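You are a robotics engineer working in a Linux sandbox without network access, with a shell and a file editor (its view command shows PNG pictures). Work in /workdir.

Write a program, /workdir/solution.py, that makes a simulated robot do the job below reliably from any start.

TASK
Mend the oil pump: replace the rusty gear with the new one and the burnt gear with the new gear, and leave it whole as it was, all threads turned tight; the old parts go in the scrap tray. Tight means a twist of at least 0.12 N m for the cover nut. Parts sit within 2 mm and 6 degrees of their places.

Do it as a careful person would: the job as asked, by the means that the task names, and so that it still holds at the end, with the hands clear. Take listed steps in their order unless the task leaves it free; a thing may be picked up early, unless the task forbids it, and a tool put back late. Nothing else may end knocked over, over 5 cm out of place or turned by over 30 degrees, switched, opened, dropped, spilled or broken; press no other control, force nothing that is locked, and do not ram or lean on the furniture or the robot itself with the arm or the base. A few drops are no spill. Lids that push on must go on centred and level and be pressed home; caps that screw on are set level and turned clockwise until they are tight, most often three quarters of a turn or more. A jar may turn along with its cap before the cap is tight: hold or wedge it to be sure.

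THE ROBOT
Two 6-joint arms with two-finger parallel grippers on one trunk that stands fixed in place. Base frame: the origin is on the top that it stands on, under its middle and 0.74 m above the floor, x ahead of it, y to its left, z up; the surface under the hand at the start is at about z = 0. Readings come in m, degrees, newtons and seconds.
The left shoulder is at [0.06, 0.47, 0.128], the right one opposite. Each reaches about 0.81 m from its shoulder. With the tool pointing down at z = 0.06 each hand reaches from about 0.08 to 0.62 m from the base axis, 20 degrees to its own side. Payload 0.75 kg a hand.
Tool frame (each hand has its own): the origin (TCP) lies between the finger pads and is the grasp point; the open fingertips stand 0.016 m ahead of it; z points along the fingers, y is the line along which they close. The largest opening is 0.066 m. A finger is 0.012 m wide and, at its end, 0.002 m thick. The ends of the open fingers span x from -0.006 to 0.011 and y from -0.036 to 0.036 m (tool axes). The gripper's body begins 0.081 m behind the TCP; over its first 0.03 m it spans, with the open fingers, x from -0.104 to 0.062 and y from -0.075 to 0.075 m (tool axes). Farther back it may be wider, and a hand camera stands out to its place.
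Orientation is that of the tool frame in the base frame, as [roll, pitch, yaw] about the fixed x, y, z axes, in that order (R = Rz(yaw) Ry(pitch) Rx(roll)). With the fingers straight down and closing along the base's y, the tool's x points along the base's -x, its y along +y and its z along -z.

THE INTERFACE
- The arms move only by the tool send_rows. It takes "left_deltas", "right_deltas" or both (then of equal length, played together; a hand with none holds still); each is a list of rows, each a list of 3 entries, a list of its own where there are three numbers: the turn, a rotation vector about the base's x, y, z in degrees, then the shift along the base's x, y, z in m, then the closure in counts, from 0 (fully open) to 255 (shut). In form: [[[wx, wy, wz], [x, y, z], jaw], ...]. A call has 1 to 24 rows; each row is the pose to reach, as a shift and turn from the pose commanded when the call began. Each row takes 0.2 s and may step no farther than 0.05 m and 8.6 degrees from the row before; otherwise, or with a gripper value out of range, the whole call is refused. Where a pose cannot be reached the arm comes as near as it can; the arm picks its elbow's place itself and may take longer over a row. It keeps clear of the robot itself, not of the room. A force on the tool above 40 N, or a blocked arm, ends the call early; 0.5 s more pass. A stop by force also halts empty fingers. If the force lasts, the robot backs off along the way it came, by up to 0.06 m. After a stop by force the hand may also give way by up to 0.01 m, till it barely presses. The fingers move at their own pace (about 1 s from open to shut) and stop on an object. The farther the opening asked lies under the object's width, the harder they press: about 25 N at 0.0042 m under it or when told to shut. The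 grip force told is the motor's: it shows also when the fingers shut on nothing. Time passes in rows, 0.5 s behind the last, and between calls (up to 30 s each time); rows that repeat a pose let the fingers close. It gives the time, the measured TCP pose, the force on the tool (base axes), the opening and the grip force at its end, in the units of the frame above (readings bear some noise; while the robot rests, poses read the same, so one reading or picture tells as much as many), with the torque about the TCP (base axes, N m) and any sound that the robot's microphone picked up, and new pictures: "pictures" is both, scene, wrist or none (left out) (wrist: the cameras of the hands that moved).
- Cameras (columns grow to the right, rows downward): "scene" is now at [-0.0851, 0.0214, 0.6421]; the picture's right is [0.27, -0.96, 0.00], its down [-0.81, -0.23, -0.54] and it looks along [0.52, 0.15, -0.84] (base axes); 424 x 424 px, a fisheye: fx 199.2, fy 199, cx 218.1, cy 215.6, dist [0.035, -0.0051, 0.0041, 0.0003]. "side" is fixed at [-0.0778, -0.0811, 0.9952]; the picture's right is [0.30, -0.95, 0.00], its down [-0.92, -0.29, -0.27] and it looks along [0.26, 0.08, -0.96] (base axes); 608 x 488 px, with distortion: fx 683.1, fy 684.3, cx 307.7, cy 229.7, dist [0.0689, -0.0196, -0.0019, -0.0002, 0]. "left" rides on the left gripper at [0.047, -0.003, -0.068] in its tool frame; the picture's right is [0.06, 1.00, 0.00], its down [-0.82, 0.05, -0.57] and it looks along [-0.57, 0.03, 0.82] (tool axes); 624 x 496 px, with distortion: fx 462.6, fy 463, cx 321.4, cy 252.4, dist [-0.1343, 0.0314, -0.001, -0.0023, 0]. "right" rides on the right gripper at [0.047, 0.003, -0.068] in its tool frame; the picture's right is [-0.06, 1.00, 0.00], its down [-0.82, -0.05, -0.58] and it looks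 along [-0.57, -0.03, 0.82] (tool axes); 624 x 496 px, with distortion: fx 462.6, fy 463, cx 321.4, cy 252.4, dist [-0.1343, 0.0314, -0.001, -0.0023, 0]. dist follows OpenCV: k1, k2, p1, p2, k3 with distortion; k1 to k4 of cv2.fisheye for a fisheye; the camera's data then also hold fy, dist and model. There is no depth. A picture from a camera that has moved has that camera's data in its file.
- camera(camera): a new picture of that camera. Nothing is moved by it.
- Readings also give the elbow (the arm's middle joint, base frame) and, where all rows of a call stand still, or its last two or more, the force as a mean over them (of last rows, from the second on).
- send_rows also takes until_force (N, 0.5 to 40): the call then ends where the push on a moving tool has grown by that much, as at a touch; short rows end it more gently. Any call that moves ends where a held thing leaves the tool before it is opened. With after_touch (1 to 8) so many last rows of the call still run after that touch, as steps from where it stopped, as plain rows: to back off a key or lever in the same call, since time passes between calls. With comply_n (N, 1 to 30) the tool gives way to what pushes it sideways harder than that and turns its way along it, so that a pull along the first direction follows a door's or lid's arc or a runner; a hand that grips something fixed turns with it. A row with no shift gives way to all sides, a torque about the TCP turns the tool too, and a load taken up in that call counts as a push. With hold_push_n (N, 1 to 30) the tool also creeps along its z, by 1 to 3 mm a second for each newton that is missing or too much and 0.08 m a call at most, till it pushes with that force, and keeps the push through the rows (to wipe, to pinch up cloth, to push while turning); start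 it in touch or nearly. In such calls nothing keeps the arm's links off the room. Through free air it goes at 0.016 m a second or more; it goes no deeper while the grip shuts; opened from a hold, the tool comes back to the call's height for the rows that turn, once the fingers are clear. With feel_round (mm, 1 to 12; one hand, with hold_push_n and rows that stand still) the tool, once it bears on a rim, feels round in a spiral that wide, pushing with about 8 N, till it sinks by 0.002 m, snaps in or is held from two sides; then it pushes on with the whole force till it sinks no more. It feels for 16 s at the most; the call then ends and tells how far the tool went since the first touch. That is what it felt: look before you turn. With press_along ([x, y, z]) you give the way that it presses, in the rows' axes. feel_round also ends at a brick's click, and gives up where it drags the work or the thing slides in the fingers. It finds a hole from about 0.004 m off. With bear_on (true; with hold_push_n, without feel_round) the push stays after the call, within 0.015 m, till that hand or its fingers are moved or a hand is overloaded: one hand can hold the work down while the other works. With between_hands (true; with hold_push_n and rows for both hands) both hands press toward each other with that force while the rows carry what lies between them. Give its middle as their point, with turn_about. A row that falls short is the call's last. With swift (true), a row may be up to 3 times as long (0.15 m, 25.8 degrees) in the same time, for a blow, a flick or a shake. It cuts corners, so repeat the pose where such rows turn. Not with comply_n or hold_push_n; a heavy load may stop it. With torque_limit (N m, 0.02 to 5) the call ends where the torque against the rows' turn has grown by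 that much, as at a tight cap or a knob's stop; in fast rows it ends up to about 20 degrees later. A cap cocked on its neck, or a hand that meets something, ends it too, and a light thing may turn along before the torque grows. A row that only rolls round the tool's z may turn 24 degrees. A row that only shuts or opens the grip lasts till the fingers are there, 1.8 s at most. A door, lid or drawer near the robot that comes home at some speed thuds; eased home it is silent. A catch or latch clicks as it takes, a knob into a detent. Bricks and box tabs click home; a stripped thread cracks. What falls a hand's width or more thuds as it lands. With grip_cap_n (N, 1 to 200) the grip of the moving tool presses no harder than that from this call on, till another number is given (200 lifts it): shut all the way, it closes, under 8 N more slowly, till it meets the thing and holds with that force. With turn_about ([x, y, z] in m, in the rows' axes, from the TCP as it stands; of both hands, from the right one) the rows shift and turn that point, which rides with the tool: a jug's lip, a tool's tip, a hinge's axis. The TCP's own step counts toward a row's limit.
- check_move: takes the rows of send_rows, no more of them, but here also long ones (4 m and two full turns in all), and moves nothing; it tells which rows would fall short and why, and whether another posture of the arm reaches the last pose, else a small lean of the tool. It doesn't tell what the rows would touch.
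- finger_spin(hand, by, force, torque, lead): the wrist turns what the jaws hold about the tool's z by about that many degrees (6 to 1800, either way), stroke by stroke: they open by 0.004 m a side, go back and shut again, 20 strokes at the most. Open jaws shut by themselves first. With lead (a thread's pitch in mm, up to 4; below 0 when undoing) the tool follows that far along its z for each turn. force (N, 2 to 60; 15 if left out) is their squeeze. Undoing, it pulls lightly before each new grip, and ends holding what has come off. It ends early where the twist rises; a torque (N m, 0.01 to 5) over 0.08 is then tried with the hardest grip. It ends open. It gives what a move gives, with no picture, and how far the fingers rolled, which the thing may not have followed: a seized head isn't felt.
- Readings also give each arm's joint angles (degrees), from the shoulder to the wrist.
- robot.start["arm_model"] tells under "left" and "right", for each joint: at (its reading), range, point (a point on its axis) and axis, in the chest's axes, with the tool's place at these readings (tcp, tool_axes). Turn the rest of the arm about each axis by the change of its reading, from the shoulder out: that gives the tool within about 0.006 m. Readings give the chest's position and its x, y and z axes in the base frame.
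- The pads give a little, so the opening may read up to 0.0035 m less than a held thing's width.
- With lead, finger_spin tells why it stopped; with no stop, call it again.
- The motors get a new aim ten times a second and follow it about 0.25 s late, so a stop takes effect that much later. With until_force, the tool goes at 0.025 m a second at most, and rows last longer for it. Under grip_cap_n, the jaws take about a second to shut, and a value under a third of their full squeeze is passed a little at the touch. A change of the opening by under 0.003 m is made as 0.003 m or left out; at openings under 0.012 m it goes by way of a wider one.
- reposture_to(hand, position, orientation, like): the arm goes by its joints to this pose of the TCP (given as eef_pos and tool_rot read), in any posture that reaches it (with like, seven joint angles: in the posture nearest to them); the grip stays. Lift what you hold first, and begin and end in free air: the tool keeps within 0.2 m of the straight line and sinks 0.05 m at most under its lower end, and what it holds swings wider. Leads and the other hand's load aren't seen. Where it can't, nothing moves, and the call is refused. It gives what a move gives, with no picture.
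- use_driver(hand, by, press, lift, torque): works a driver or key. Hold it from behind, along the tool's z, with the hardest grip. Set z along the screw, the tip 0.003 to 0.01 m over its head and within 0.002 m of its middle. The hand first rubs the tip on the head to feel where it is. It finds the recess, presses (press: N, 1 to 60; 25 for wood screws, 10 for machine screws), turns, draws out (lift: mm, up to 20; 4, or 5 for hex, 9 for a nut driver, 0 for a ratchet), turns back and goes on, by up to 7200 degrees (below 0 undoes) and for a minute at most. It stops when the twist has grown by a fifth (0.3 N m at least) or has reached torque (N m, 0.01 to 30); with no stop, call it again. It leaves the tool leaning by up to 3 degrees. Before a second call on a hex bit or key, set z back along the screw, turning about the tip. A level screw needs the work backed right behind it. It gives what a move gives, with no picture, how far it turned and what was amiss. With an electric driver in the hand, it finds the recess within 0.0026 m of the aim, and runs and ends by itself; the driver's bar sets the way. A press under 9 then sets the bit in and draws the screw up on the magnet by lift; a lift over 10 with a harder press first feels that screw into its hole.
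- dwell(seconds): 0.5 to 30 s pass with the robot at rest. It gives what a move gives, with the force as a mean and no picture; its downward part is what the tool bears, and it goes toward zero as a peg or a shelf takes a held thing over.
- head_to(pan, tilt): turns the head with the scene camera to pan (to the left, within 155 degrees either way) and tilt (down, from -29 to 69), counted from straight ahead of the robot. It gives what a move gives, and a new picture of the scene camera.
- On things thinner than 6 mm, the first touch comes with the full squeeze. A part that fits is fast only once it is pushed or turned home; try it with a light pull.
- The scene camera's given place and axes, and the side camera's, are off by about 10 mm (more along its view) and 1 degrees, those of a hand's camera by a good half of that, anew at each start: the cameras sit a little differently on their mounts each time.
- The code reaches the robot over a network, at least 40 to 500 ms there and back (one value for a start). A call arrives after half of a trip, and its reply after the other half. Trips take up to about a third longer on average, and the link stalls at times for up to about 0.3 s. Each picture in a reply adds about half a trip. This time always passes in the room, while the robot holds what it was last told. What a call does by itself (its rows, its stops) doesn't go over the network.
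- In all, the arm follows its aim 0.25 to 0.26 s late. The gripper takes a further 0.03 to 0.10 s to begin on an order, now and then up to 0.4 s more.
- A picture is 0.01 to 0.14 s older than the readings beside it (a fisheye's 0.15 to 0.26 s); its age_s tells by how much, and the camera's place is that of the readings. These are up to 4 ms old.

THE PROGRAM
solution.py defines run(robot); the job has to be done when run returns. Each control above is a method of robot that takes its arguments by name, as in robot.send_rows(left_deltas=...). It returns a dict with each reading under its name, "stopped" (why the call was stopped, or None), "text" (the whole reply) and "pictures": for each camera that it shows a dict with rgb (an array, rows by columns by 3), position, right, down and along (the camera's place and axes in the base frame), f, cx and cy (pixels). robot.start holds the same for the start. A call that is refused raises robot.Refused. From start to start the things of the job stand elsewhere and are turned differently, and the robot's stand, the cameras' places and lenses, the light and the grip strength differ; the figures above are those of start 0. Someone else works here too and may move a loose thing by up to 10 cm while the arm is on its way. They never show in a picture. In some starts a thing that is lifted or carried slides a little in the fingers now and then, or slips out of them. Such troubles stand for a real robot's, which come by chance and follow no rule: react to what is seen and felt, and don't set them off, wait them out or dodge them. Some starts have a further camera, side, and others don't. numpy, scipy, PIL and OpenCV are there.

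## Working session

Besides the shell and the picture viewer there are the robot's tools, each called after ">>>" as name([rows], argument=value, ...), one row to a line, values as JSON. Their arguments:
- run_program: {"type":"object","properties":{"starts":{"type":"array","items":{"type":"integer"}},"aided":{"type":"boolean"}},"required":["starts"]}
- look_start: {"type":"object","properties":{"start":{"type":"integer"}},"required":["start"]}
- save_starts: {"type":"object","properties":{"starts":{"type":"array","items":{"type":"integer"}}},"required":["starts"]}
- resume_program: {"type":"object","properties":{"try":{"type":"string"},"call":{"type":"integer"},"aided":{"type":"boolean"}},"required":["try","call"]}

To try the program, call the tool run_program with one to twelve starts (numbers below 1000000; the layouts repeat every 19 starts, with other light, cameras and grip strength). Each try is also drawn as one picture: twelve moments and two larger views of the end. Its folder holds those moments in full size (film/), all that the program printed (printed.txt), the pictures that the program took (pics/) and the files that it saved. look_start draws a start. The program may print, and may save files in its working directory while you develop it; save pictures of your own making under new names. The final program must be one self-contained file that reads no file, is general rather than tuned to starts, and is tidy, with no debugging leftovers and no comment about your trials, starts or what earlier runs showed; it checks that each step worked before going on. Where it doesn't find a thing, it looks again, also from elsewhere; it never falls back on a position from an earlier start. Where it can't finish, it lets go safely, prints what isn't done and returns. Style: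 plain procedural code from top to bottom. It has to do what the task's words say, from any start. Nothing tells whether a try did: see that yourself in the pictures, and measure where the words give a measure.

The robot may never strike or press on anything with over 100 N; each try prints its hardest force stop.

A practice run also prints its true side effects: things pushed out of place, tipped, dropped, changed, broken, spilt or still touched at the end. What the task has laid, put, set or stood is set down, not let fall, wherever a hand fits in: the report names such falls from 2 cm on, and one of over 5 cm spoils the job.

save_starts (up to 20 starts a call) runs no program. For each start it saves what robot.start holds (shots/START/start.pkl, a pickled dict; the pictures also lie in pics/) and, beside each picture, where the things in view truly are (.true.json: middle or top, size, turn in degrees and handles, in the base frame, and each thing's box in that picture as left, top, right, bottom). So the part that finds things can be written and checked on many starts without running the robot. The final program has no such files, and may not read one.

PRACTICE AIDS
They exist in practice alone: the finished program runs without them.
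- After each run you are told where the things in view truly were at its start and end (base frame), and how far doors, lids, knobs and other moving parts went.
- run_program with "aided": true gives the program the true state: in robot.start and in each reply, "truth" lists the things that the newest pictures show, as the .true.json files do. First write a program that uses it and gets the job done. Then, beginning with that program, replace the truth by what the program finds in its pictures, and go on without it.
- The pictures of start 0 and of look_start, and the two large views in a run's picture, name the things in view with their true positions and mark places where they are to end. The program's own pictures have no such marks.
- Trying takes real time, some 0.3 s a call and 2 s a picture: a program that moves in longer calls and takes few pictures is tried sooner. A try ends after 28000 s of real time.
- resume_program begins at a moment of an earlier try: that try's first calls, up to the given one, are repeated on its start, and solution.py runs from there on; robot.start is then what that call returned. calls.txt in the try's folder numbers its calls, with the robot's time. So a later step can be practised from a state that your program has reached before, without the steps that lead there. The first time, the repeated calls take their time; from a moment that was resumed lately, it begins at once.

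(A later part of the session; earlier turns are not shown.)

```bash
cd /workdir && sed -n 900,1400p solution.py
```

```text
def root(information, floor):
    """Weights for a measured pose, whose errors are at least those of the floor."""
    spread = np.linalg.inv(information + 1e-3 * np.eye(6)) + np.diag(np.square(floor))
    return np.linalg.cholesky(np.linalg.inv(spread)).T


def note_pump(arm, view, found):
    arm["pump_sights"].append((view["q"], inverse(view["pose"]) @ found["pose"],
                               root(found["information"], [0.15 * MM] * 3 + [0.08 * DEG] * 3)))


def calibrate(arm, pump):
    """Fits the joints' offsets, the camera's mount and the pump's pose to all that was seen; gives the pump's pose."""
    fingers = [(found["pose"], root(found["information"], [0.15 * MM] * 3 + [0.2 * DEG] * 3))
               for found in arm["finger_sights"]]
    spread = np.r_[np.full(5, 2.5 * DEG), 3 * MM, np.full(3, 6 * MM), np.full(3, 0.6 * DEG), 1, 1, 10]

    def adopt(values):
        arm["offsets"], arm["rise"] = np.r_[0, values[:5]], values[5]
        arm["mount"] = nudged(arm["told_mount"], values[6:12])
        return flat_pose(pump[0, 3] + values[12], pump[1, 3] + values[13], 0, yaw_of(pump) + values[14])

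    def misses(values):
        trial, parts = adopt(values), [values / spread]
        for q, seen, weights in arm["pump_sights"]:
            parts.append(weights @ difference(inverse(tool_at(arm, q) @ arm["mount"] @ seen) @ trial, np.eye(4)))
        for seen, weights in fingers:
            parts.append(weights @ difference(inverse(arm["mount"] @ seen), np.eye(4)))
        return np.concatenate(parts)

    start = np.r_[arm["offsets"][1:], arm["rise"], difference(arm["mount"], arm["told_mount"]), 0, 0, 0]
    result = least_squares(misses, start, x_scale=np.minimum(spread, 0.02), loss="soft_l1", f_scale=2.5)
    arm["misfit"] = np.sqrt(np.mean(result.fun[15:] ** 2))
    return adopt(result.x)


def calibrate_at_pump(arm, pump):
    """Looks at the pump from many sides, which tells the arm's errors and the pump's true pose."""
    views = []
    for yaw, back, height, lean in ((-60, 10, 150, 0), (-30, 30, 140, 0), (0, 0, 140, -14), (0, 50, 130, 8), (30, 30, 160, 0),
                                    (55, 0, 140, 18), (70, 30, 140, 0), (100, 10, 140, 12), (130, 0, 140, 0), (180, 10, 140, 0)):
        goal = hand_pose(pump[:3, 3] - back * MM * heading(yaw * DEG) + height * MM * Z, yaw * DEG, lean * DEG)
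        if room_at(arm, goal) < ROOMY or not try_travel(arm, goal):
            continue
        views.append(look(arm))
        start = shifted(pump, slide(views[-1], closed_pump_shape, pump, 30))
        found = fit(views[-1:], closed_pump_shape, pump, [0.01] * 3 + [0.05] * 3, (10, 6, 4, 3), start)
        if found["share"] > 0.65 and found["count"] > 70:
            note_pump(arm, views[-1], found)
            pump = calibrate(arm, pump)
    if len(arm["pump_sights"]) < 4:
        raise Stuck("the pump could not be measured")
    return pump, views


# ---------------------------------------------------------------- a map of the bench

CELL = 3 * MM
CELLS = np.mgrid[-0.06:0.72:CELL, -0.63:0.42:CELL, 0:1][..., 0].transpose(1, 2, 0)
TALL = ("leaflet", "pump", "pole foot", "pole collar", "pole", "base", "left base")
TINTS = dict(mat=((-0.13, 0.13), (-0.1, 0.1)), steel=((0.14, 0.6), (-0.22, 0.04)), burnt=((0.14, 0.7), (0.04, 0.4)),
             rust=((0.62, 1.1), (-0.5, -0.21)), brass=((0.22, 0.85), (-2, -0.41)), wood=((0.35, 0.61), (-0.41, -0.25)),
             red=((0.8, 3), (-0.3, 0.2)))       # for each stuff, the spans of its red and its blue tint
TRAY_HALVES, TRAY_RIM, TRAY_FLOOR = np.array([85, 60]) * MM, 28 * MM, 4 * MM


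def mat_colour(views):
    """The mat's red, green and blue, as shares of its green."""
    red, green, blue = np.reshape([view["smooth"][::4, ::4] for view in views], (-1, 3)).T
    teal = (red < 0.88 * green) & (blue > 0.88 * green) & (blue < 1.35 * green) & (green > 50)
    if teal.sum() < 1000:
        raise Stuck("the bench is not to be seen")
    return np.array([np.median(red[teal] / green[teal]), 1.0, np.median(blue[teal] / green[teal])])


def tints(view):
    """For each pixel, by how much it is redder and bluer than the mat."""
    logs = np.log(cv2.GaussianBlur(view["smooth"], (0, 0), 0.8) / view["mat"] + 5)
    return logs[..., ::2] - logs[..., 1:2]


def stuffs(tint):
    """What each pixel or cell is made of, to judge by its tint."""
    red, blue = tint[..., 0], tint[..., 1]
    return {name: (red > reds[0]) & (red < reds[1]) & (blue > blues[0]) & (blue < blues[1]) for name, (reds, blues) in TINTS.items()}


def screen(arm, view, names):
    """A mask of the fingers, their load and the named solids."""
    rows, columns = view["hidden"].shape
    ways = rays(view, np.mgrid[2:columns:4, 2:rows:4].reshape(2, -1).T - 0.5)
    hit = np.zeros(len(ways), bool)
    for planes in (arm["room"][name]["planes"] for name in names if name in arm["room"]):
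        slopes = ways @ planes[:, :3].T + 1e-12
        meets = (3 * MM - planes @ view["pose"][:, 3]) / slopes
        hit |= np.where(slopes < 0, meets, 0).max(1) < np.where(slopes > 0, meets, np.inf).min(1)
    mask = cv2.resize(hit.reshape(-1, len(range(2, rows, 4))).T.astype(np.uint8), (columns, rows)) | view["hidden"]
    for ball in arm["load"]:
        cover_up(view, mask, apply(view["tool"], ball[:3] + ball[3] * np.r_[np.eye(3), -np.eye(3)]))
    return mask


def bench_map(arm, views, height):
    """What each cell at this height is made of, by the median of the views that show it."""
    cells, layers = CELLS + height * Z, []
    for view in views:
        pixels, eye = project(view, cells), view["pose"][:3, 3]
        far = np.linalg.norm(cells - eye, axis=-1)
        seen = (pixels > 1).all(-1) & (pixels < np.array(view["hidden"].shape[::-1]) - 2).all(-1)
        seen &= ((cells - eye) @ view["pose"][:3, 2] > 0.6 * far) & (eye[2] > 0.45 * far)
        seen &= sample(screen(arm, view, TALL), pixels) == 0
        layers.append(np.where(seen[..., None], sample(tints(view), pixels), np.inf))
    layers = np.sort(layers, 0)
    count = np.isfinite(layers).sum(0)
    middle = np.take_along_axis(layers, (np.maximum(count - 1, 0) // 2)[None], 0)[0]
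    made_of = stuffs(np.where(count > 0, middle, np.nan))
    mat = np.argwhere(depth_in(made_of["mat"]) > 12 * MM)
    on_mat = footprint(CELLS[tuple(mat.T)], 6 * MM) if len(mat) > 2 else count[..., 0] < 0
    return dict(made_of, seen=count[..., 0] > 0, on_mat=on_mat)


def footprint(points, margin=0.0):
    """The cells under a convex thing."""
    mask = np.zeros(CELLS.shape[:2], np.uint8)
    hull = cv2.convexHull(((points[:, :2] - CELLS[0, 0, :2]) / CELL)[:, ::-1].round().astype(np.int32))
    cv2.fillConvexPoly(mask, hull, 1)
    return depth_in(mask == 0) <= margin


def depth_in(mask):
    """For each cell, how far it lies inside the mask."""
    return cv2.distanceTransform(mask.astype(np.uint8), cv2.DIST_L2, 5) * CELL


def largest_patch(mask):
    """The pose, long side along x, and the half sides of the rectangle round a mask's largest patch."""
    mask = cv2.morphologyEx(mask.astype(np.uint8), cv2.MORPH_OPEN, np.ones((3, 3)))
    _, labels, stats, _ = cv2.connectedComponentsWithStats(cv2.dilate(mask, np.ones((5, 5))))
    if len(stats) < 2:
        return None, np.zeros(2)
    points = CELLS[(labels == 1 + stats[1:, 4].argmax()) & (mask > 0)][:, :2]
    centre, sides, angle = cv2.minAreaRect((points / MM).astype(np.float32))
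    yaw = (angle + 90 * (sides[1] > sides[0])) * DEG
    return flat_pose(centre[0] * MM, centre[1] * MM, 0, yaw), (np.sort(sides)[::-1] * MM + CELL) / 2


def block(frame, halves, height):
    return apply(frame, np.vstack([box((0, 0), *halves, z) for z in (0, height)]))


def peaks(depth, least, apart):
    """The places of a map's peaks, highest first."""
    depth, places = depth.copy(), []
    while depth.max() > least:
        top = CELLS.reshape(-1, 3)[depth.argmax()]
        near = np.linalg.norm(CELLS - top, axis=-1) < apart
        places.append(CELLS[near & (depth > 0.8 * depth.max())].mean(0))
        depth[near] = 0
    return places


def lumps(arm, made_of, kind, ignore=()):
    """Places within reach, and off the known things, where a lump like a part of this kind lies."""
    stuff = made_of[kind["stuff"]].copy()
    for name, thing in arm["room"].items():
        if name not in ignore:
            stuff &= ~footprint(thing["points"], 3 * MM)
    span = np.hypot(*np.mgrid[-40:41, -40:41]) * CELL / kind["size"]
    surround = ((span > 1.1) & (span < 1.5)).astype(np.float32)
    alone = cv2.filter2D(stuff.astype(np.float32), -1, surround / surround.sum()) < 0.2
    in_reach = np.linalg.norm(CELLS - SHOULDER, axis=-1) < 0.66
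    return peaks(depth_in(stuff) * (alone & in_reach & made_of["on_mat"]), 0.275 * kind["size"], 1.1 * kind["size"])


def brass_places(arm, views):
    """Places off the known things where lines of sight to brass patches meet, the best confirmed first."""
    lines = [(view["pose"][:3, 3], unit(rays(view, spot[:2])[0])) for view in views for spot in brass_spots(view)]
    eyes, ways = np.reshape([(eye, way) for eye, way in lines if way[2] < -0.3], (-1, 2, 3)).transpose(1, 0, 2)
    points = np.vstack([eyes + ways * (height - eyes[:, 2:]) / ways[:, 2:] for height in np.arange(6, 76, 2) * MM])
    apart = np.linalg.norm(np.cross(points[:, None] - eyes, ways), axis=2)
    votes = np.exp(-(apart / (4 * MM)) ** 2).sum(1) + 0.7 * (points[:, 2] < 7 * MM)
    for name, thing in arm["room"].items():
        if name == "leaflet" or name.startswith("nut"):
            votes[outside(thing, points) < 5 * MM] = 0
    places = []
    while votes.max(initial=0) > 1.5:
        places.append(points[votes.argmax()])
        votes[(apart[:, apart[votes.argmax()] < 6 * MM] < 6 * MM).any(1)] = 0
    return [place for place in places if np.linalg.norm(place - SHOULDER) < 0.66]


# ---------------------------------------------------------------- finding the things on the bench

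LOOKOUTS = ((-5, 0.18, -15), (-5, 0.34, -15), (20, 0.34, -15), (25, 0.18, -15), (45, 0.32, -15), (60, 0.18, -15),
            (95, 0.18, -15), (88, 0.33, -15), (66, 0.34, -15), (75, 0.48, 5))        # bearing, reach, lean


def tuck(arm):
    """Draws a hand straight back from whatever stands ahead, then to its own side."""
    side, (_, y, z) = np.sign(arm["points"][0, 1]), tool_at(arm)[:3, 3]
    restate(arm, hand_pose((0.24, y + 0.03 * side, np.clip(z + 0.01, 0.245, 0.28)), 0))
    glide(arm, hand_pose((0.26, 0.47 * side, 0.24), 0))


def spot_leaflet(view):
    """The leaflet's pose from its white outline; None if it is not in the picture."""
    rim = along(LEAFLET_FACE, 35 * MM)[0]
    outward = unit(rim - LEAFLET_FACE.mean(0))
    places = np.mgrid[0.2:0.7:0.01, -0.35:0.35:0.01, 0:1].reshape(3, -1).T
    best = (0.0, None)
    for yaw in np.arange(-32, 33, 4) * DEG:
        inner, outer = (sample(view["layers"]["white"], project(view, places[:, None] + (rim + step * outward) @ turn(yaw * Z).T))
                        for step in (-8 * MM, 14 * MM))
        scores = np.clip((inner - outer) / (inner + outer + 10), -0.2, 0.2).mean(1)
        best = max(best, (scores.max(), flat_pose(*places[scores.argmax()], yaw)), key=lambda entry: entry[0])
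    if best[0] < 0.1:
        return None
    found = fit([view], leaflet_shape, best[1], [0.02, 0.02, 0.01, 0.02, 0.02, 0.1], (6, 4, 3))
    return flat_pose(*found["pose"][:2, 3], 0, yaw_of(found["pose"]))


def find_leaflet(robot):
    for pan, tilt in ((-5, 50), (15, 60), (-25, 60)):
        picture = robot.head_to(pan=pan, tilt=tilt)["pictures"]["scene"]
        leaflet = spot_leaflet(make_view(picture, camera_pose(picture)))
        if leaflet is not None:
            return leaflet
    return None


def survey(arm, height):
    """Pictures of the whole bench within reach."""
    views = []
    for bearing, reach, lean in LOOKOUTS:
        goals = (polar_pose(bearing, reach - back, height, 0, lean) for back in (0, 0.04, 0.08))
        if any(room_at(arm, goal) > 15 * MM and try_travel(arm, goal) for goal in goals):
            open_wide(arm)
            views.append(look(arm))
    return views


def note_pump_bulk(arm, pump, top):
    body = np.vstack([OUTLINE, OUTLINE + top * Z, PORTS])
    arm["room"]["pump"] = solid(apply(pump, body), 1 * MM)
    arm["room"]["plate"] = solid(apply(pump, np.vstack([box((0, 0), 70 * MM, 85 * MM, z) for z in (0, 15 * MM)])), 2 * MM)
    for index, stud in enumerate(STUDS):
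        arm["room"][f"stud {index + 1}"] = solid(apply(pump, post(stud, 4 * MM, COVER_FOOT, STUD_TOP)), 1 * MM)


def pump_sights(views):
    return [(view, found) for view, found in zip(views, map(spot_pump, views)) if found is not None]


def find_pump(arm):
    """Looks over the bench, and closer at what is like the cover, until it sees the pump; gives its pose and the pictures."""
    views = []
    for height in (0.22, 0.18):
        views += survey(arm, height)
        arm["mat"] = mat_colour(views)
        if not arm["finger_sights"] and measure_fingers(arm, views):
            arm["mount"] = inverse(arm["finger_sights"][-1]["pose"])
        views = [place_view(arm, view) for view in views]
        sights = pump_sights(views)
        for place in lumps(arm, bench_map(arm, views, COVER_TOP), COVER):
            if not sights:
                views += look_round(arm, place + COVER_TOP * Z, 0.11, (0, -45, 45, 90, -90), 3)
                sights = pump_sights(views[-3:])
        if sights and arm["finger_sights"]:
            for view, found in sights:
                note_pump(arm, view, found)
            return calibrate(arm, sights[0][1]["pose"]), views
    raise Stuck("the pump is not to be found")


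def note_leaflet(arm, leaflet, views):
    """Corrects the leaflet's pose by the hand camera's pictures, so that the arm may go nearer to it."""
    views = [dict(view, hidden=screen(arm, view, ("pump", "pole"))) for view in views]
    found = fit(views, leaflet_shape, leaflet, [0.02, 0.02, 1e-4, 1e-4, 1e-4, 0.05], (60, 40, 25, 15, 8, 5, 3))
    if found["count"] > 40:
        arm["room"]["leaflet"] = solid(apply(found["pose"], LEAFLET), 10 * MM)


def note_bench(job, views):
    """Notes where the mat is free, and the rack and the loose gears as things to keep clear of."""
    arm = job["arm"]
    for name in ("rack", *job["lumps"]):
        arm["room"].pop(name, None)
    made_of = bench_map(arm, views, GEAR["middle"])
    job["free"] = cv2.morphologyEx(made_of["mat"].astype(np.uint8), cv2.MORPH_CLOSE, np.ones((3, 3))) > 0
    rack, halves = largest_patch(made_of["wood"] & made_of["on_mat"])
    if 15 * MM < halves[1] < 50 * MM and halves[0] < 100 * MM:
        arm["room"]["rack"] = solid(block(rack, halves, 20 * MM), 2 * MM)
    job["lumps"] = {f"lump {index}": place for index, place in enumerate(lumps(arm, made_of, GEAR))}
    for name, place in job["lumps"].items():
        arm["room"][name] = solid(post(place, 26 * MM, 0, GEAR_TOP), 4 * MM)


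def open_wide(arm):
    """Opens empty fingers fully, which clears the camera's view, if there is room for that."""
    if not len(arm["load"]) and arm["asked"] < FULL_GAP and clearances(arm, arm["q"], FULL_GAP, NO_LOAD).min() > 0:
        set_gap(arm, FULL_GAP)


def sights_of(arm, place):
    """Pictures of a far place, one after the other, from the sides that the arm can get to."""
    bearing = np.arctan2(*(place - SHOULDER)[1::-1])
    for swivel in (0, -30, 30):
        for distance, lean in itertools.product((0.3, 0.24), (10, 20, 0)):
            tool = hand_pose(np.zeros(3), bearing + swivel * DEG, lean * DEG)
            goal = shifted(tool, place - apply(tool @ arm["mount"], distance * Z))
            if room_at(arm, goal) > ROOMY and try_travel(arm, goal):
                open_wide(arm)
                yield look(arm)
                break


def note_tray(job, views):
    """Finds the tray in these pictures, or else with further ones."""
    arm = job["arm"]
    likely = job["tray"][:3, 3] - SHOULDER if "tray" in job else 0.68 * heading(78 * DEG)
    further = (view for swing in (0, 12, -12, -24) for view in sights_of(arm, SHOULDER + turn(swing * DEG * Z) @ likely))
    while True:
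        red = bench_map(arm, views, 0.6 * TRAY_RIM)["red"] if views else np.zeros(CELLS.shape[:2], bool)
        tray, halves = largest_patch(red)
        if (np.abs(halves - TRAY_HALVES - 8 * MM) < 14 * MM).all():
            job["tray"], arm["room"]["tray"] = tray, solid(block(tray, TRAY_HALVES, TRAY_RIM), 3 * MM)
            return
        views = [*views, next(further, None)]
        if views[-1] is None:
            raise Stuck("the scrap tray is not to be found")


def in_tray(job, gear):
    """Whether a fresh picture shows an old gear in the scrap tray."""
    inside = footprint(block(job["tray"], TRAY_HALVES, 0))
    for view in sights_of(job["arm"], job["tray"][:3, 3]):
        area = (bench_map(job["arm"], [view], 25 * MM)[gear["kind"]["stuff"]] & inside).sum() * CELL ** 2
        if area > 350 * MM ** 2:
            return True
    return False


def tray_in_place(job):
    """Whether a picture from just above the tray shows its red where it is noted, and not beside that."""
    made_of = bench_map(job["arm"], [look(job["arm"])], 0.6 * TRAY_RIM)
    inside = footprint(block(job["tray"], TRAY_HALVES - 12 * MM, 0)) & made_of["seen"]
    beside = ~footprint(block(job["tray"], TRAY_HALVES + 28 * MM, 0))
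    return (made_of["mat"] & inside).sum() <= 0.15 * inside.sum() and (made_of["red"] & beside).sum() <= 0.1 * made_of["red"].sum() + 20


# ---------------------------------------------------------------- the kinds of parts, and how a loose part lies
# pieces: convex pieces of the body; middle: height of its middle; size: radius of a ball round it;
# rests: the tilts at which it can lie; rights: the tilt from which it falls upright; stuff: what it looks made of;
# period: the turn after which it looks the same; hold, pad: the height on its axis and the point of the tool that meet in a grip;
# yaws, leans: of the hand in that grip; slant, offset: how askew and off centre it may be held for fitting;
# ends: the heights on its axis where it is gripped when it lies; width, widest: the opening that is read in a good grip
# and in any grip; opening: the opening before a grip;
# play: how far above its seat it still counts as fitted; balls: its bulk

UPRIGHT = 18 * DEG
GEAR = dict(shape=gear_shape, middle=22 * MM, size=32 * MM, rests=(39, 90, 128), rights=4, stuff="steel", period=TOOTH, glow=1.0,
            pieces=[*np.concatenate([gear_outline(z).reshape(10, 8, 3) for z in (GEAR_UNDER, GEAR_FACE)], 1),
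                    post((0, 0), 13.5 * MM, GEAR_UNDER, GEAR_FACE), post((0, 0), SHAFT, 0.4 * MM, GEAR_TOP - 0.4 * MM)],
            hold=45 * MM, pad=np.array([2.5, 0, 8]) * MM, yaws=range(0, 360, 15), leans=(0, -12, 12, -24, 24, -36, 36),
            slant=15 * DEG, offset=8 * MM, ends=(44 * MM, 3.5 * MM), width=10.9 * MM, widest=13.1 * MM, opening=28 * MM,
            play=2 * MM, balls=np.array([[0, 0, 22, 23.5]]) * MM)
RUSTY_GEAR, BURNT_GEAR = dict(GEAR, stuff="rust"), dict(GEAR, stuff="burnt")
NUT = dict(shape=nut_shape, middle=6 * MM, size=12 * MM, rests=(94, 180), rights=24, stuff="brass", period=60 * DEG, glow=0.15,
           pieces=[post((0, 0), NUT_FLANGE, 0, 2 * MM), np.vstack([ring((0, 0), NUT_CORNER, z, 6) for z in (0, NUT_HEIGHT)])],
           hold=9.5 * MM, pad=np.array([0, 0, 12]) * MM, yaws=range(0, 360, 60), leans=(0, -24, 24),
           slant=6 * DEG, offset=2.2 * MM, ends=(8 * MM, 3 * MM), width=13.2 * MM, widest=18.5 * MM, opening=25 * MM,
           play=11 * MM, balls=np.array([[0, 0, 6, 10]]) * MM)
COVER = dict(shape=cover_shape, middle=8 * MM, size=66 * MM, rests=(160, 180), rights=4, stuff="steel", period=360 * DEG, glow=0.5,
             pieces=[np.vstack([OUTLINE, OUTLINE + (COVER_TOP - COVER_FOOT) * Z]),
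                     np.vstack([box((0, 0), 11 * MM, 29 * MM, z) for z in (0, BOSS_TOP - COVER_FOOT)])],
             hold=15 * MM, pad=np.array([0, 0, 12]) * MM, yaws=(90, -90), leans=(0, -12, 12, -24, 24),
             slant=15 * DEG, offset=12 * MM, ends=(), width=21.5 * MM, widest=23.7 * MM, opening=40 * MM,
             play=2.5 * MM, balls=np.c_[along(0.87 * OUTLINE, 15 * MM)[0] + 4 * MM * Z, np.full(20, 10 * MM)])


def resting(kind, x, y, level, azimuth, tilt, spin):
    """The pose of a part that lies on a level with its middle over x, y and its axis tilted toward azimuth."""
    axes = turn(azimuth * Z) @ turn(tilt * Y) @ turn(spin * Z)
    lowest = (np.vstack(kind["pieces"]) @ axes[2]).min()
    return pose((x - kind["middle"] * axes[0, 2], y - kind["middle"] * axes[1, 2], level - lowest), axes)


def evidence(arm, view, kind, place):
    """A small picture round a place: 1 where it shows the part's stuff, -1 where it shows the mat, else about 0."""
    tint = tints(view)
    score = np.clip((tint[..., 0] - 0.13) / 0.08, -1, 1)
    score[(score > 0) & ~stuffs(tint)[kind["stuff"]]] = -0.3
    alike = [name for name in (*TALL, "plate", "base plate") if kind["stuff"] == "steel" or name not in ("pump", "plate")]
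    score *= screen(arm, view, () if kind is NUT else alike) == 0
    centre = project(view, place)
    scale = 1.5 * kind["size"] * view["f"] / np.linalg.norm(place - view["pose"][:3, 3]) / 64
    pixels = centre + (np.mgrid[0:128, 0:128].transpose(2, 1, 0) - 64) * scale
    inside = ((pixels >= 0) & (pixels < score.shape[::-1])).all(-1)
    return dict(view=view, centre=centre, scale=scale, pixels=pixels, score=sample(score.astype(np.float32), pixels) * inside)


def match(clues, kind, frame):
    """How much of the part's stuff, less the mat, lies within its outline at this pose, and that outline's area."""
    total, area, ends = 0.0, 0, np.cumsum([len(piece) for piece in kind["pieces"]])[:-1]
    for clue in clues:
        pixels = (project(clue["view"], apply(frame, np.vstack(kind["pieces"]))) - clue["centre"]) / clue["scale"] + 64
        mask = np.zeros((128, 128), np.uint8)
        for piece in np.split((16 * pixels).astype(np.int32), ends):
            cv2.fillConvexPoly(mask, cv2.convexHull(piece), 1, shift=4)
        total, area = total + cv2.mean(clue["score"], mask)[0] * mask.sum(), area + int(mask.sum())
    return total, area


def climb(score, values, steps, rounds):
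    """Pattern search for the values with the highest score."""
    best = score(values)
    for _ in range(rounds):
        for _ in range(4):
            before = best
            for step in (*np.diag(steps), *-np.diag(steps)):
                trial = score(values + step) if step.any() else best
                if trial > best:
                    best, values = trial, values + step
            if best == before:
                break
        steps = steps / 2
    return best, values


def centred(arm, views, kind, place):
    """The middle of the part's stuff near a place; None if there is too little of it."""
    for _ in range(3):
        points = []
        for clue in (evidence(arm, view, kind, place) for view in views):
            near = (clue["score"] > 0.5) & (np.hypot(*(np.mgrid[0:128, 0:128] - 64)) < 56)
            if near.sum() > 350:
                points.append(on_level(clue["view"], [clue["pixels"][near].mean(0)], place[2])[0])
        if not points:
            return None
        place = np.mean(points, 0)
    return place


def spins_of(kind):
    """Turns about a part's axis, close enough together for a fit to find any turn between them."""
    return np.linspace(0, kind["period"], int(kind["period"] * kind["size"] / (3.5 * MM)) + 1, endpoint=False)


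def standing_pose(views, kind, place):
    """The pose of a part that stands near a place, on the bench or on something, from its edges; None if it does not."""
    level = place[2] - kind["middle"]
    for rise, tilt in ((0.5 * MM, 0.002), (6 * MM, 0.12))[int(level > 1 * MM):]:
        fits = []
        for spin in spins_of(kind):
            guess = flat_pose(place[0], place[1], level, spin)
            start = shifted(guess, slide(views[0], kind["shape"], guess, 30))
            start = flat_pose(*on_level(views[0], project(views[0], [apply(start, kind["middle"] * Z)]), place[2])[0, :2], level, spin)
            fits.append(fit(views, kind["shape"], start, [0.004, 0.004, rise, tilt, tilt, 0.3], glow=kind["glow"]))
        best = max(fits, key=lambda found: found["share"])
        if best["share"] > 0.7 and best["count"] > 40 and tilt_of(best["pose"]) < UPRIGHT:
            return best["pose"]
    return None


def seated_pose(views, kind, seat):
    """The pose of a part that sits in a seat or is stuck above it, from its edges; None if there is none."""
    spins = [0.0] if kind is COVER else spins_of(kind)
    best = max((fit(views, kind["shape"], seat @ flat_pose(0, 0, rise, spin), [1 * MM, 1 * MM, 2 * MM, 0.02, 0.02, 0.1], (6, 4, 3, 3),
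                    glow=kind["glow"] / 2) for rise in np.arange(0, 21, 4) * MM for spin in spins), key=lambda found: found["count"])
    return best["pose"] if best["share"] > 0.55 and best["count"] > 30 and best["pose"][2, 3] > seat[2, 3] - 3 * MM else None


def lying_pose(arm, views, kind, place):
    """The pose of a part that has fallen over near a place, from its outlines; None if nothing there has its shape."""
    clues = [evidence(arm, view, kind, place) for view in views]
    step, level = kind["size"] / 12, place[2] - kind["middle"]
    rise = 2 * MM * (level > 1 * MM)

    def score(values):
        return match(clues, kind, resting(kind, *values))[0]

    tries = []
    for tilt in np.radians((8, 22, *kind["rests"]) if rise else kind["rests"]):
        starts = sorted((np.r_[place[:2], level, azimuth * DEG, tilt, spin * kind["period"]]
                         for azimuth in range(0, 360, 20) for spin in (0, 0.5)), key=score)
        first = starts[-1]
        other = next(values for values in starts[::-1] if abs(wrap(values[3] - first[3])) > 70 * DEG)
        tries += [climb(score, values, np.array([step, step, rise, 10 * DEG, 0, kind["period"] / 4]), 2) for values in (first, other)]
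    tries.sort(key=lambda entry: -entry[0])
    values = climb(score, tries[0][1], np.array([step / 2, step / 2, rise / 2, 4 * DEG, 3 * DEG, kind["period"] / 8]), 3)[1]
    total, area = match(clues, kind, resting(kind, *values))
    return resting(kind, *values) if total > 0.55 * area else None


# ---------------------------------------------------------------- finding, gripping and setting down parts

def make_part(name, kind):
    return dict(name=name, kind=kind, seat=None, pose=None, held=None, fitted=False)
```

```bash
cd /workdir && sed -n 1400,1720p solution.py
```

```text
def note_part(arm, part, frame, fitted=False):
    part["pose"], part["fitted"] = frame.copy(), fitted
    arm["room"][part["name"]] = solid(apply(frame, np.vstack(part["kind"]["pieces"])), 1 * MM)


def middle_of(part):
    return apply(part["pose"], part["kind"]["middle"] * Z)


def upright(part):
    return tilt_of(part["pose"]) < UPRIGHT


def raised(kind, place):
    """Whether a part with its middle at this place is up on the pump."""
    return place[2] > kind["middle"] + 13 * MM


def look_round(arm, place, size, yaws, count=2):
    """Close pictures of a thing, with the hand turned from the arm's bearing by the first of these yaws that it can take."""
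    views, bearing = [], np.arctan2(*(place - SHOULDER)[1::-1])
    for height, yaw in itertools.product((0.055 + size, 0.1 + size), bearing + np.radians(yaws)):
        for lean in (0, -15 * DEG, 15 * DEG, -30 * DEG):
            goal = hand_pose(place + height * Z - (0.45 * size + height * np.tan(lean)) * heading(yaw), yaw, lean)
            if len(views) < count and room_at(arm, goal) > 5 * MM and try_travel(arm, goal):
                open_wide(arm)
                views.append(look(arm))
                break
    return views


def inspect(arm, kind, place):
    """The pose of a part of this kind that stands or lies with its middle near a place; None if there is none."""
    if place[2] < kind["middle"] + 5 * MM:
        place = np.r_[place[:2], kind["middle"]]
    for _ in range(2):
        views, aimed = look_round(arm, place, kind["size"], (0, -70, 70, -35, 35, 130, -130)), place
        if not (kind["stuff"] == "steel" and raised(kind, place)):
            place = centred(arm, views, kind, place)
        if place is None or not views:
            return None
        if np.linalg.norm(place - aimed) < 15 * MM:
            break
    frame = standing_pose(views, kind, place)
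    if frame is not None:
        return frame
    frame = lying_pose(arm, views, kind, place)
    if frame is None:
        return None
    across = np.degrees(np.arctan2(frame[1, 2], frame[0, 2]) - np.arctan2(*(place - SHOULDER)[1::-1]))
    views += look_round(arm, place, kind["size"], [across + angle for angle in (90, -90, 55, -125, 125, -55)])
    return lying_pose(arm, views, kind, place)


def likely_places(job, part):
    """Where to look for a part: where it was last, and then wherever fresh pictures of the bench show its like."""
    arm, kind = job["arm"], part["kind"]
    last = tool_at(arm)[:3, 3] if part["pose"] is None else middle_of(part)
    yield from list(job["lumps"].values()) if part["pose"] is None else [last]
    for height in (0.22, 0.18):
        views = survey(arm, height) + look_round(arm, job["pump"][:3, 3], 0.13, (0, -90, 90, -45, 45), 3)
        arm["room"].pop(part["name"], None)
        note_bench(job, views)
        places = brass_places(arm, views) if kind is NUT else lumps(arm, bench_map(arm, views, kind["middle"]), kind, job["lumps"])
        yield from sorted(places, key=lambda place: np.linalg.norm(place - last))


def look_at_seat(arm, kind, seat):
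    return look_round(arm, apply(seat, kind["middle"] * Z), kind["size"], (-60, 60, 0, -30, 30, 120, -120))


def seen_at_seat(arm, part):
    """Whether pictures show a part in its seat or stuck above it; notes it there, and which of the two it is."""
    kind, seat = part["kind"], part["seat"]
    views = look_at_seat(arm, kind, seat)
    frame = seated_pose(views, kind, seat) if views else None
    if frame is not None:
        note_part(arm, part, frame, frame[2, 3] - seat[2, 3] < kind["play"])
    return frame is not None


def locate(job, part):
    """Finds a part that is not known to be fitted, and notes its pose."""
    arm, kind = job["arm"], part["kind"]
    if part["pose"] is not None and raised(kind, middle_of(part)) and seen_at_seat(arm, part):
        return
    for place in likely_places(job, part):
        frame = inspect(arm, kind, place)
        if frame is None:
            continue
        note_part(arm, part, frame)
        for name, lump in list(job["lumps"].items()):
            if np.hypot(*(lump - middle_of(part))[:2]) < kind["size"] + 10 * MM:
                del job["lumps"][name], arm["room"][name]
        return
    raise Stuck(f"the {part['name']} is not to be found")


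def grip_pose(frame, height, pad, yaw, lean):
    """The tool's pose with a point of its pads on a part's axis at this height."""
    tool = hand_pose(apply(frame, height * Z), yaw, lean)
    return shifted(tool, -tool[:3, :3] @ pad)


def upright_grips(part):
    kind, frame = part["kind"], part["pose"]
    return [(grip_pose(frame, kind["hold"], kind["pad"], yaw_of(frame) + yaw * DEG, lean * DEG), (lean / 14) ** 2)
            for yaw in kind["yaws"] for lean in kind["leans"]]


def slant_of(held):
    """By how much a held part's axis is turned from the hand's, about the line along which the fingers close."""
    return np.arctan2(-held[0, 2], -held[2, 2])


def lying_grips(part):
    """Grips across either end of a lying part; they cost the more, the less they let the hand right it."""
    kind, frame, options = part["kind"], part["pose"], []
    finger = along(finger_corners(kind["width"], 1)[[3, 0, 1, 2]], 2 * MM, closed=False)[0]
    yaws = np.arctan2(frame[1, 2], frame[0, 2]) + np.radians(range(0, 360, 180 if tilt_of(frame) < 165 * DEG else 30))
    for height, yaw, lean in itertools.product(kind["ends"], yaws, np.arange(-50, 51, 10) * DEG):
        goal = grip_pose(frame, height, np.array([3.5, 0, 11]) * MM, yaw, lean)
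        local = apply(inverse(frame) @ goal, finger)
        on_teeth = (np.abs(local[:, 2] - GEAR["middle"]) < 11.5 * MM) & (np.hypot(*local[:, :2].T) < GEAR_TIP + 1.5 * MM)
        least = abs(slant_of(inverse(goal) @ frame)) - MOST_LEAN
        if kind is NUT or not on_teeth.any():
            options.append((goal, 6 * sum(rest * DEG < least for rest in (kind["rights"], *kind["rests"])) + 3 * lean ** 2))
    return options


def gripping(arm, kind):
    return kind["width"] - 3 * MM < arm["gap"] < kind["widest"]


def note_held(job, part, frame):
    arm, balls = job["arm"], part["kind"]["balls"]
    part["held"], part["fitted"], job["holding"] = inverse(tool_at(arm)) @ frame, False, part
    arm["load"] = np.c_[apply(part["held"], balls[:, :3]), balls[:, 3]]
    arm["room"].pop(part["name"], None)


def still_there(arm, part):
    """Whether a picture shows a loose part where it is noted; an upright one is measured anew."""
    kind, view = part["kind"], look(arm)
    if upright(part):
        start = shifted(part["pose"], slide(view, kind["shape"], part["pose"], 16))
        found = fit([view], kind["shape"], part["pose"], [0.003, 0.003, 0.001, 0.002, 0.002, 0.1], start=start, glow=kind["glow"])
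        if found["share"] > 0.6:
            note_part(arm, part, found["pose"])
            return True
    return match([evidence(arm, view, kind, middle_of(part))], kind, part["pose"])[0] >= 0


def take(job, part):
    """Grips a part where it is noted, and lifts it."""
    arm, kind = job["arm"], part["kind"]
    on_pump = raised(kind, middle_of(part))
    around_it = [name for name, thing in arm["room"].items() if not part["fitted"] and outside(thing, middle_of(part)) < 3 * MM]
    set_gap(arm, kind["opening"])
    goal = approach(arm, upright_grips(part) if upright(part) else lying_grips(part), kind["opening"], HOVER, [part["name"], *around_it])
    if goal is None:
        raise Stuck(f"there is no room to grip the {part['name']}")
    grip = inverse(part["pose"]) @ goal
    if not on_pump and not still_there(arm, part):
        raise Stuck(f"the {part['name']} has moved")
    goal = part["pose"] @ grip
    go(arm, shifted(goal, 18 * MM * Z), 1 * MM)
    go(arm, goal, 0.8 * MM)
    set_gap(arm, 0)
    if not gripping(arm, kind):
        part["fitted"] = False
        raise Stuck(f"the fingers shut to {arm['gap'] / MM:.1f} mm instead of on the {part['name']}")
    off_centre = apply(inverse(tool_at(arm)), apply(part["pose"], kind["hold" if upright(part) else "middle"] * Z))[1]
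    note_held(job, part, shifted(part["pose"], -off_centre * tool_at(arm)[:3, 1]))
    lift(arm, 44 * MM * on_pump, 30 * MM + 44 * MM * on_pump)
    check_hold(job)


def slipped_out(job):
    return job["arm"]["gap"] < job["holding"]["kind"]["width"] - 5 * MM


def check_hold(job):
    if slipped_out(job):
        raise Stuck(f"the {job['holding']['name']} slipped out of the fingers")


def measure_hold(job):
    """Measures how the held part sits in the fingers, also if it has slid; False if the picture does not show that."""
    arm, part = job["arm"], job["holding"]
    kind, view = part["kind"], look(arm)
    check_hold(job)
    noted = view["tool"] @ part["held"]
    near = [noted, shifted(noted, slide(view, kind["shape"], noted, 20))]
    far = [shifted(noted, view["tool"][:3, :3] @ [x, 0, z] * MM) for x in (-8, -4, 0, 4, 8) for z in (-4, 0, 4, 8)]
    for guesses, rise, tilt in ((near, 1 * MM, 0.04), (far, 3 * MM, 0.15)):
        found = max((fit([view], kind["shape"], guess, [2 * MM, 2 * MM, rise, tilt, tilt, 0.1], (10, 6, 4, 3, 3), glow=kind["glow"])
                     for guess in guesses), key=lambda entry: entry["count"])
        if found["share"] > 0.6 and found["count"] > 25:
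            note_held(job, part, found["pose"])
            return True
    return False


def held_well(job):
    """Whether a picture shows the held part straight and centred enough in the fingers to be fitted."""
    part, kind = job["holding"], job["holding"]["kind"]
    if not measure_hold(job):
        return False
    off = apply(part["held"], kind["hold"] * Z) - kind["pad"]
    return np.pi - tilt_of(part["held"]) < kind["slant"] and np.linalg.norm(off * [1, 1, 0.5]) < kind["offset"]


def release(job):
    arm, part = job["arm"], job["holding"]
    job["holding"], arm["load"] = None, NO_LOAD
    note_part(arm, part, tool_at(arm) @ part["held"])
    set_gap(arm, part["kind"]["opening"])


def rise_clear(arm):
    glide(arm, shifted(tool_at(arm), HOVER * Z))


def resting_tool(part, spot, yaw, lean):
    """The tool's pose at which the held part touches down with its middle over a spot."""
    tool = hand_pose(np.zeros(3), yaw, lean)
    frame = tool @ part["held"]
    lowest = apply(frame, np.vstack(part["kind"]["pieces"]))[:, 2].min()
    return shifted(tool, spot - np.r_[apply(frame, part["kind"]["middle"] * Z)[:2], lowest])


def free_spots(job, radius):
    """Places on the mat with this much room round them, the handiest first."""
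    free, roomy = job["free"].copy(), np.ones_like(job["free"])
    for name, thing in job["arm"]["room"].items():
        free &= ~footprint(thing["points"])
        if name in TALL and name != "pump":
            roomy &= ~footprint(thing["points"])
    depth, reach = depth_in(free), np.linalg.norm(CELLS - SHOULDER, axis=-1)
    cost = np.linalg.norm(CELLS - job["pump"][:3, 3], axis=-1) - 5 * np.minimum(depth - radius, 25 * MM)
    cost += 3 * np.maximum(np.abs(reach - 0.34) - 0.1, 0) + 2 * np.maximum(0.11 - depth_in(roomy), 0)
    cost[(depth < radius) | (reach > 0.55)] = np.inf
    for _ in range(12):
        if np.isfinite(cost.min()):
            spot = CELLS.reshape(-1, 3)[cost.argmin()]
            cost[np.linalg.norm(CELLS - spot, axis=-1) < 35 * MM] = np.inf
            yield spot


def set_down(job):
    """Sets the held part on a free place of the mat, as nearly upright as the hand can turn it."""
    arm, part = job["arm"], job["holding"]
    kind, slant = part["kind"], slant_of(part["held"])
    for tilt in np.radians((0, kind["rights"], *kind["rests"])):
        lean = slant - np.sign(slant) * tilt
        for spot in free_spots(job, kind["size"] + 4 * MM) if abs(lean) < MOST_LEAN + 8 * DEG else ():
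            options = [(resting_tool(part, spot, yaw * DEG, lean), 0.1 * abs(wrap(yaw * DEG - hand_yaw(tool_at(arm)))))
                       for yaw in range(0, 360, 20)]
            goal = approach(arm, options, kind["opening"], 28 * MM)
            if goal is None:
                continue
            if abs(slant) < 40 * DEG and measure_hold(job):
                goal = resting_tool(part, spot, hand_yaw(goal), lean + np.clip(slant_of(part["held"]) - slant, -0.2, 0.2))
            check_hold(job)
            go(arm, shifted(goal, 14 * MM * Z), 2.5 * MM)
            height = lower(arm, goal)
            check_hold(job)
            if height < 11 * MM:
                release(job)
                return rise_clear(arm)
            rise_clear(arm)
    raise Stuck(f"there is no free place for the {part['name']}")


def pick_up(job, part):
    """Takes a part so that it can be fitted, unless it is; one that lies or is held askew is first stood on a free place."""
    for _ in range(7):
        if job["holding"] is part:
            set_down(job)
        locate(job, part)
        if part["fitted"]:
            return
        take(job, part)
        if upright(part) and held_well(job):
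            return
    raise Stuck(f"the {part['name']} cannot be gripped straight")


# ---------------------------------------------------------------- the nuts

LEAD = 1.25 * MM / (360 * DEG)      # how far a nut rises as it turns
NUT_FREE = 63.5 * MM                # the height of a nut's foot where it leaves the thread
MOST_TURN = 10 * 360 * DEG          # far more than the thread is long
TIGHT = 0.2                         # the twist, beyond that of a running nut, at which tightening ends


def nut_strokes(arm, nut, frame):
    """The grip on a nut on a stud at which its counter-clockwise strokes begin, and their angle."""
    for stroke in (120, 60):
        costs = {yaw: crowding(arm, grip_pose(frame, NUT["hold"], NUT["pad"], yaw_of(frame) + yaw * DEG, 0), NUT["opening"],
                               (nut["name"], "cover", "stud 1", "stud 2", "stud 3")) for yaw in range(0, 360, 15)}
        cost, first = min((max(costs[(yaw + step) % 360] for step in range(0, stroke + 1, 15)), yaw) for yaw in NUT["yaws"])
        if cost < np.inf:
            return grip_pose(frame, NUT["hold"], NUT["pad"], yaw_of(frame) + first * DEG, 0), stroke * DEG
    raise Stuck(f"there is no room to turn the {nut['name']}")


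def comes_free(arm):
    """Whether a light pull lifts the gripped nut off its stud."""
    start = tool_at(arm)
    for aimed in np.arange(2, 19, 2.5) * MM:
        send(arm, [aim_for(arm, joints_near(arm, shifted(start, aimed * Z), arm["q"]))] * 2)
        if push(arm) < -9:
            break
        if tool_at(arm)[2, 3] - start[2, 3] > 6 * MM:
            return True
    return False
```

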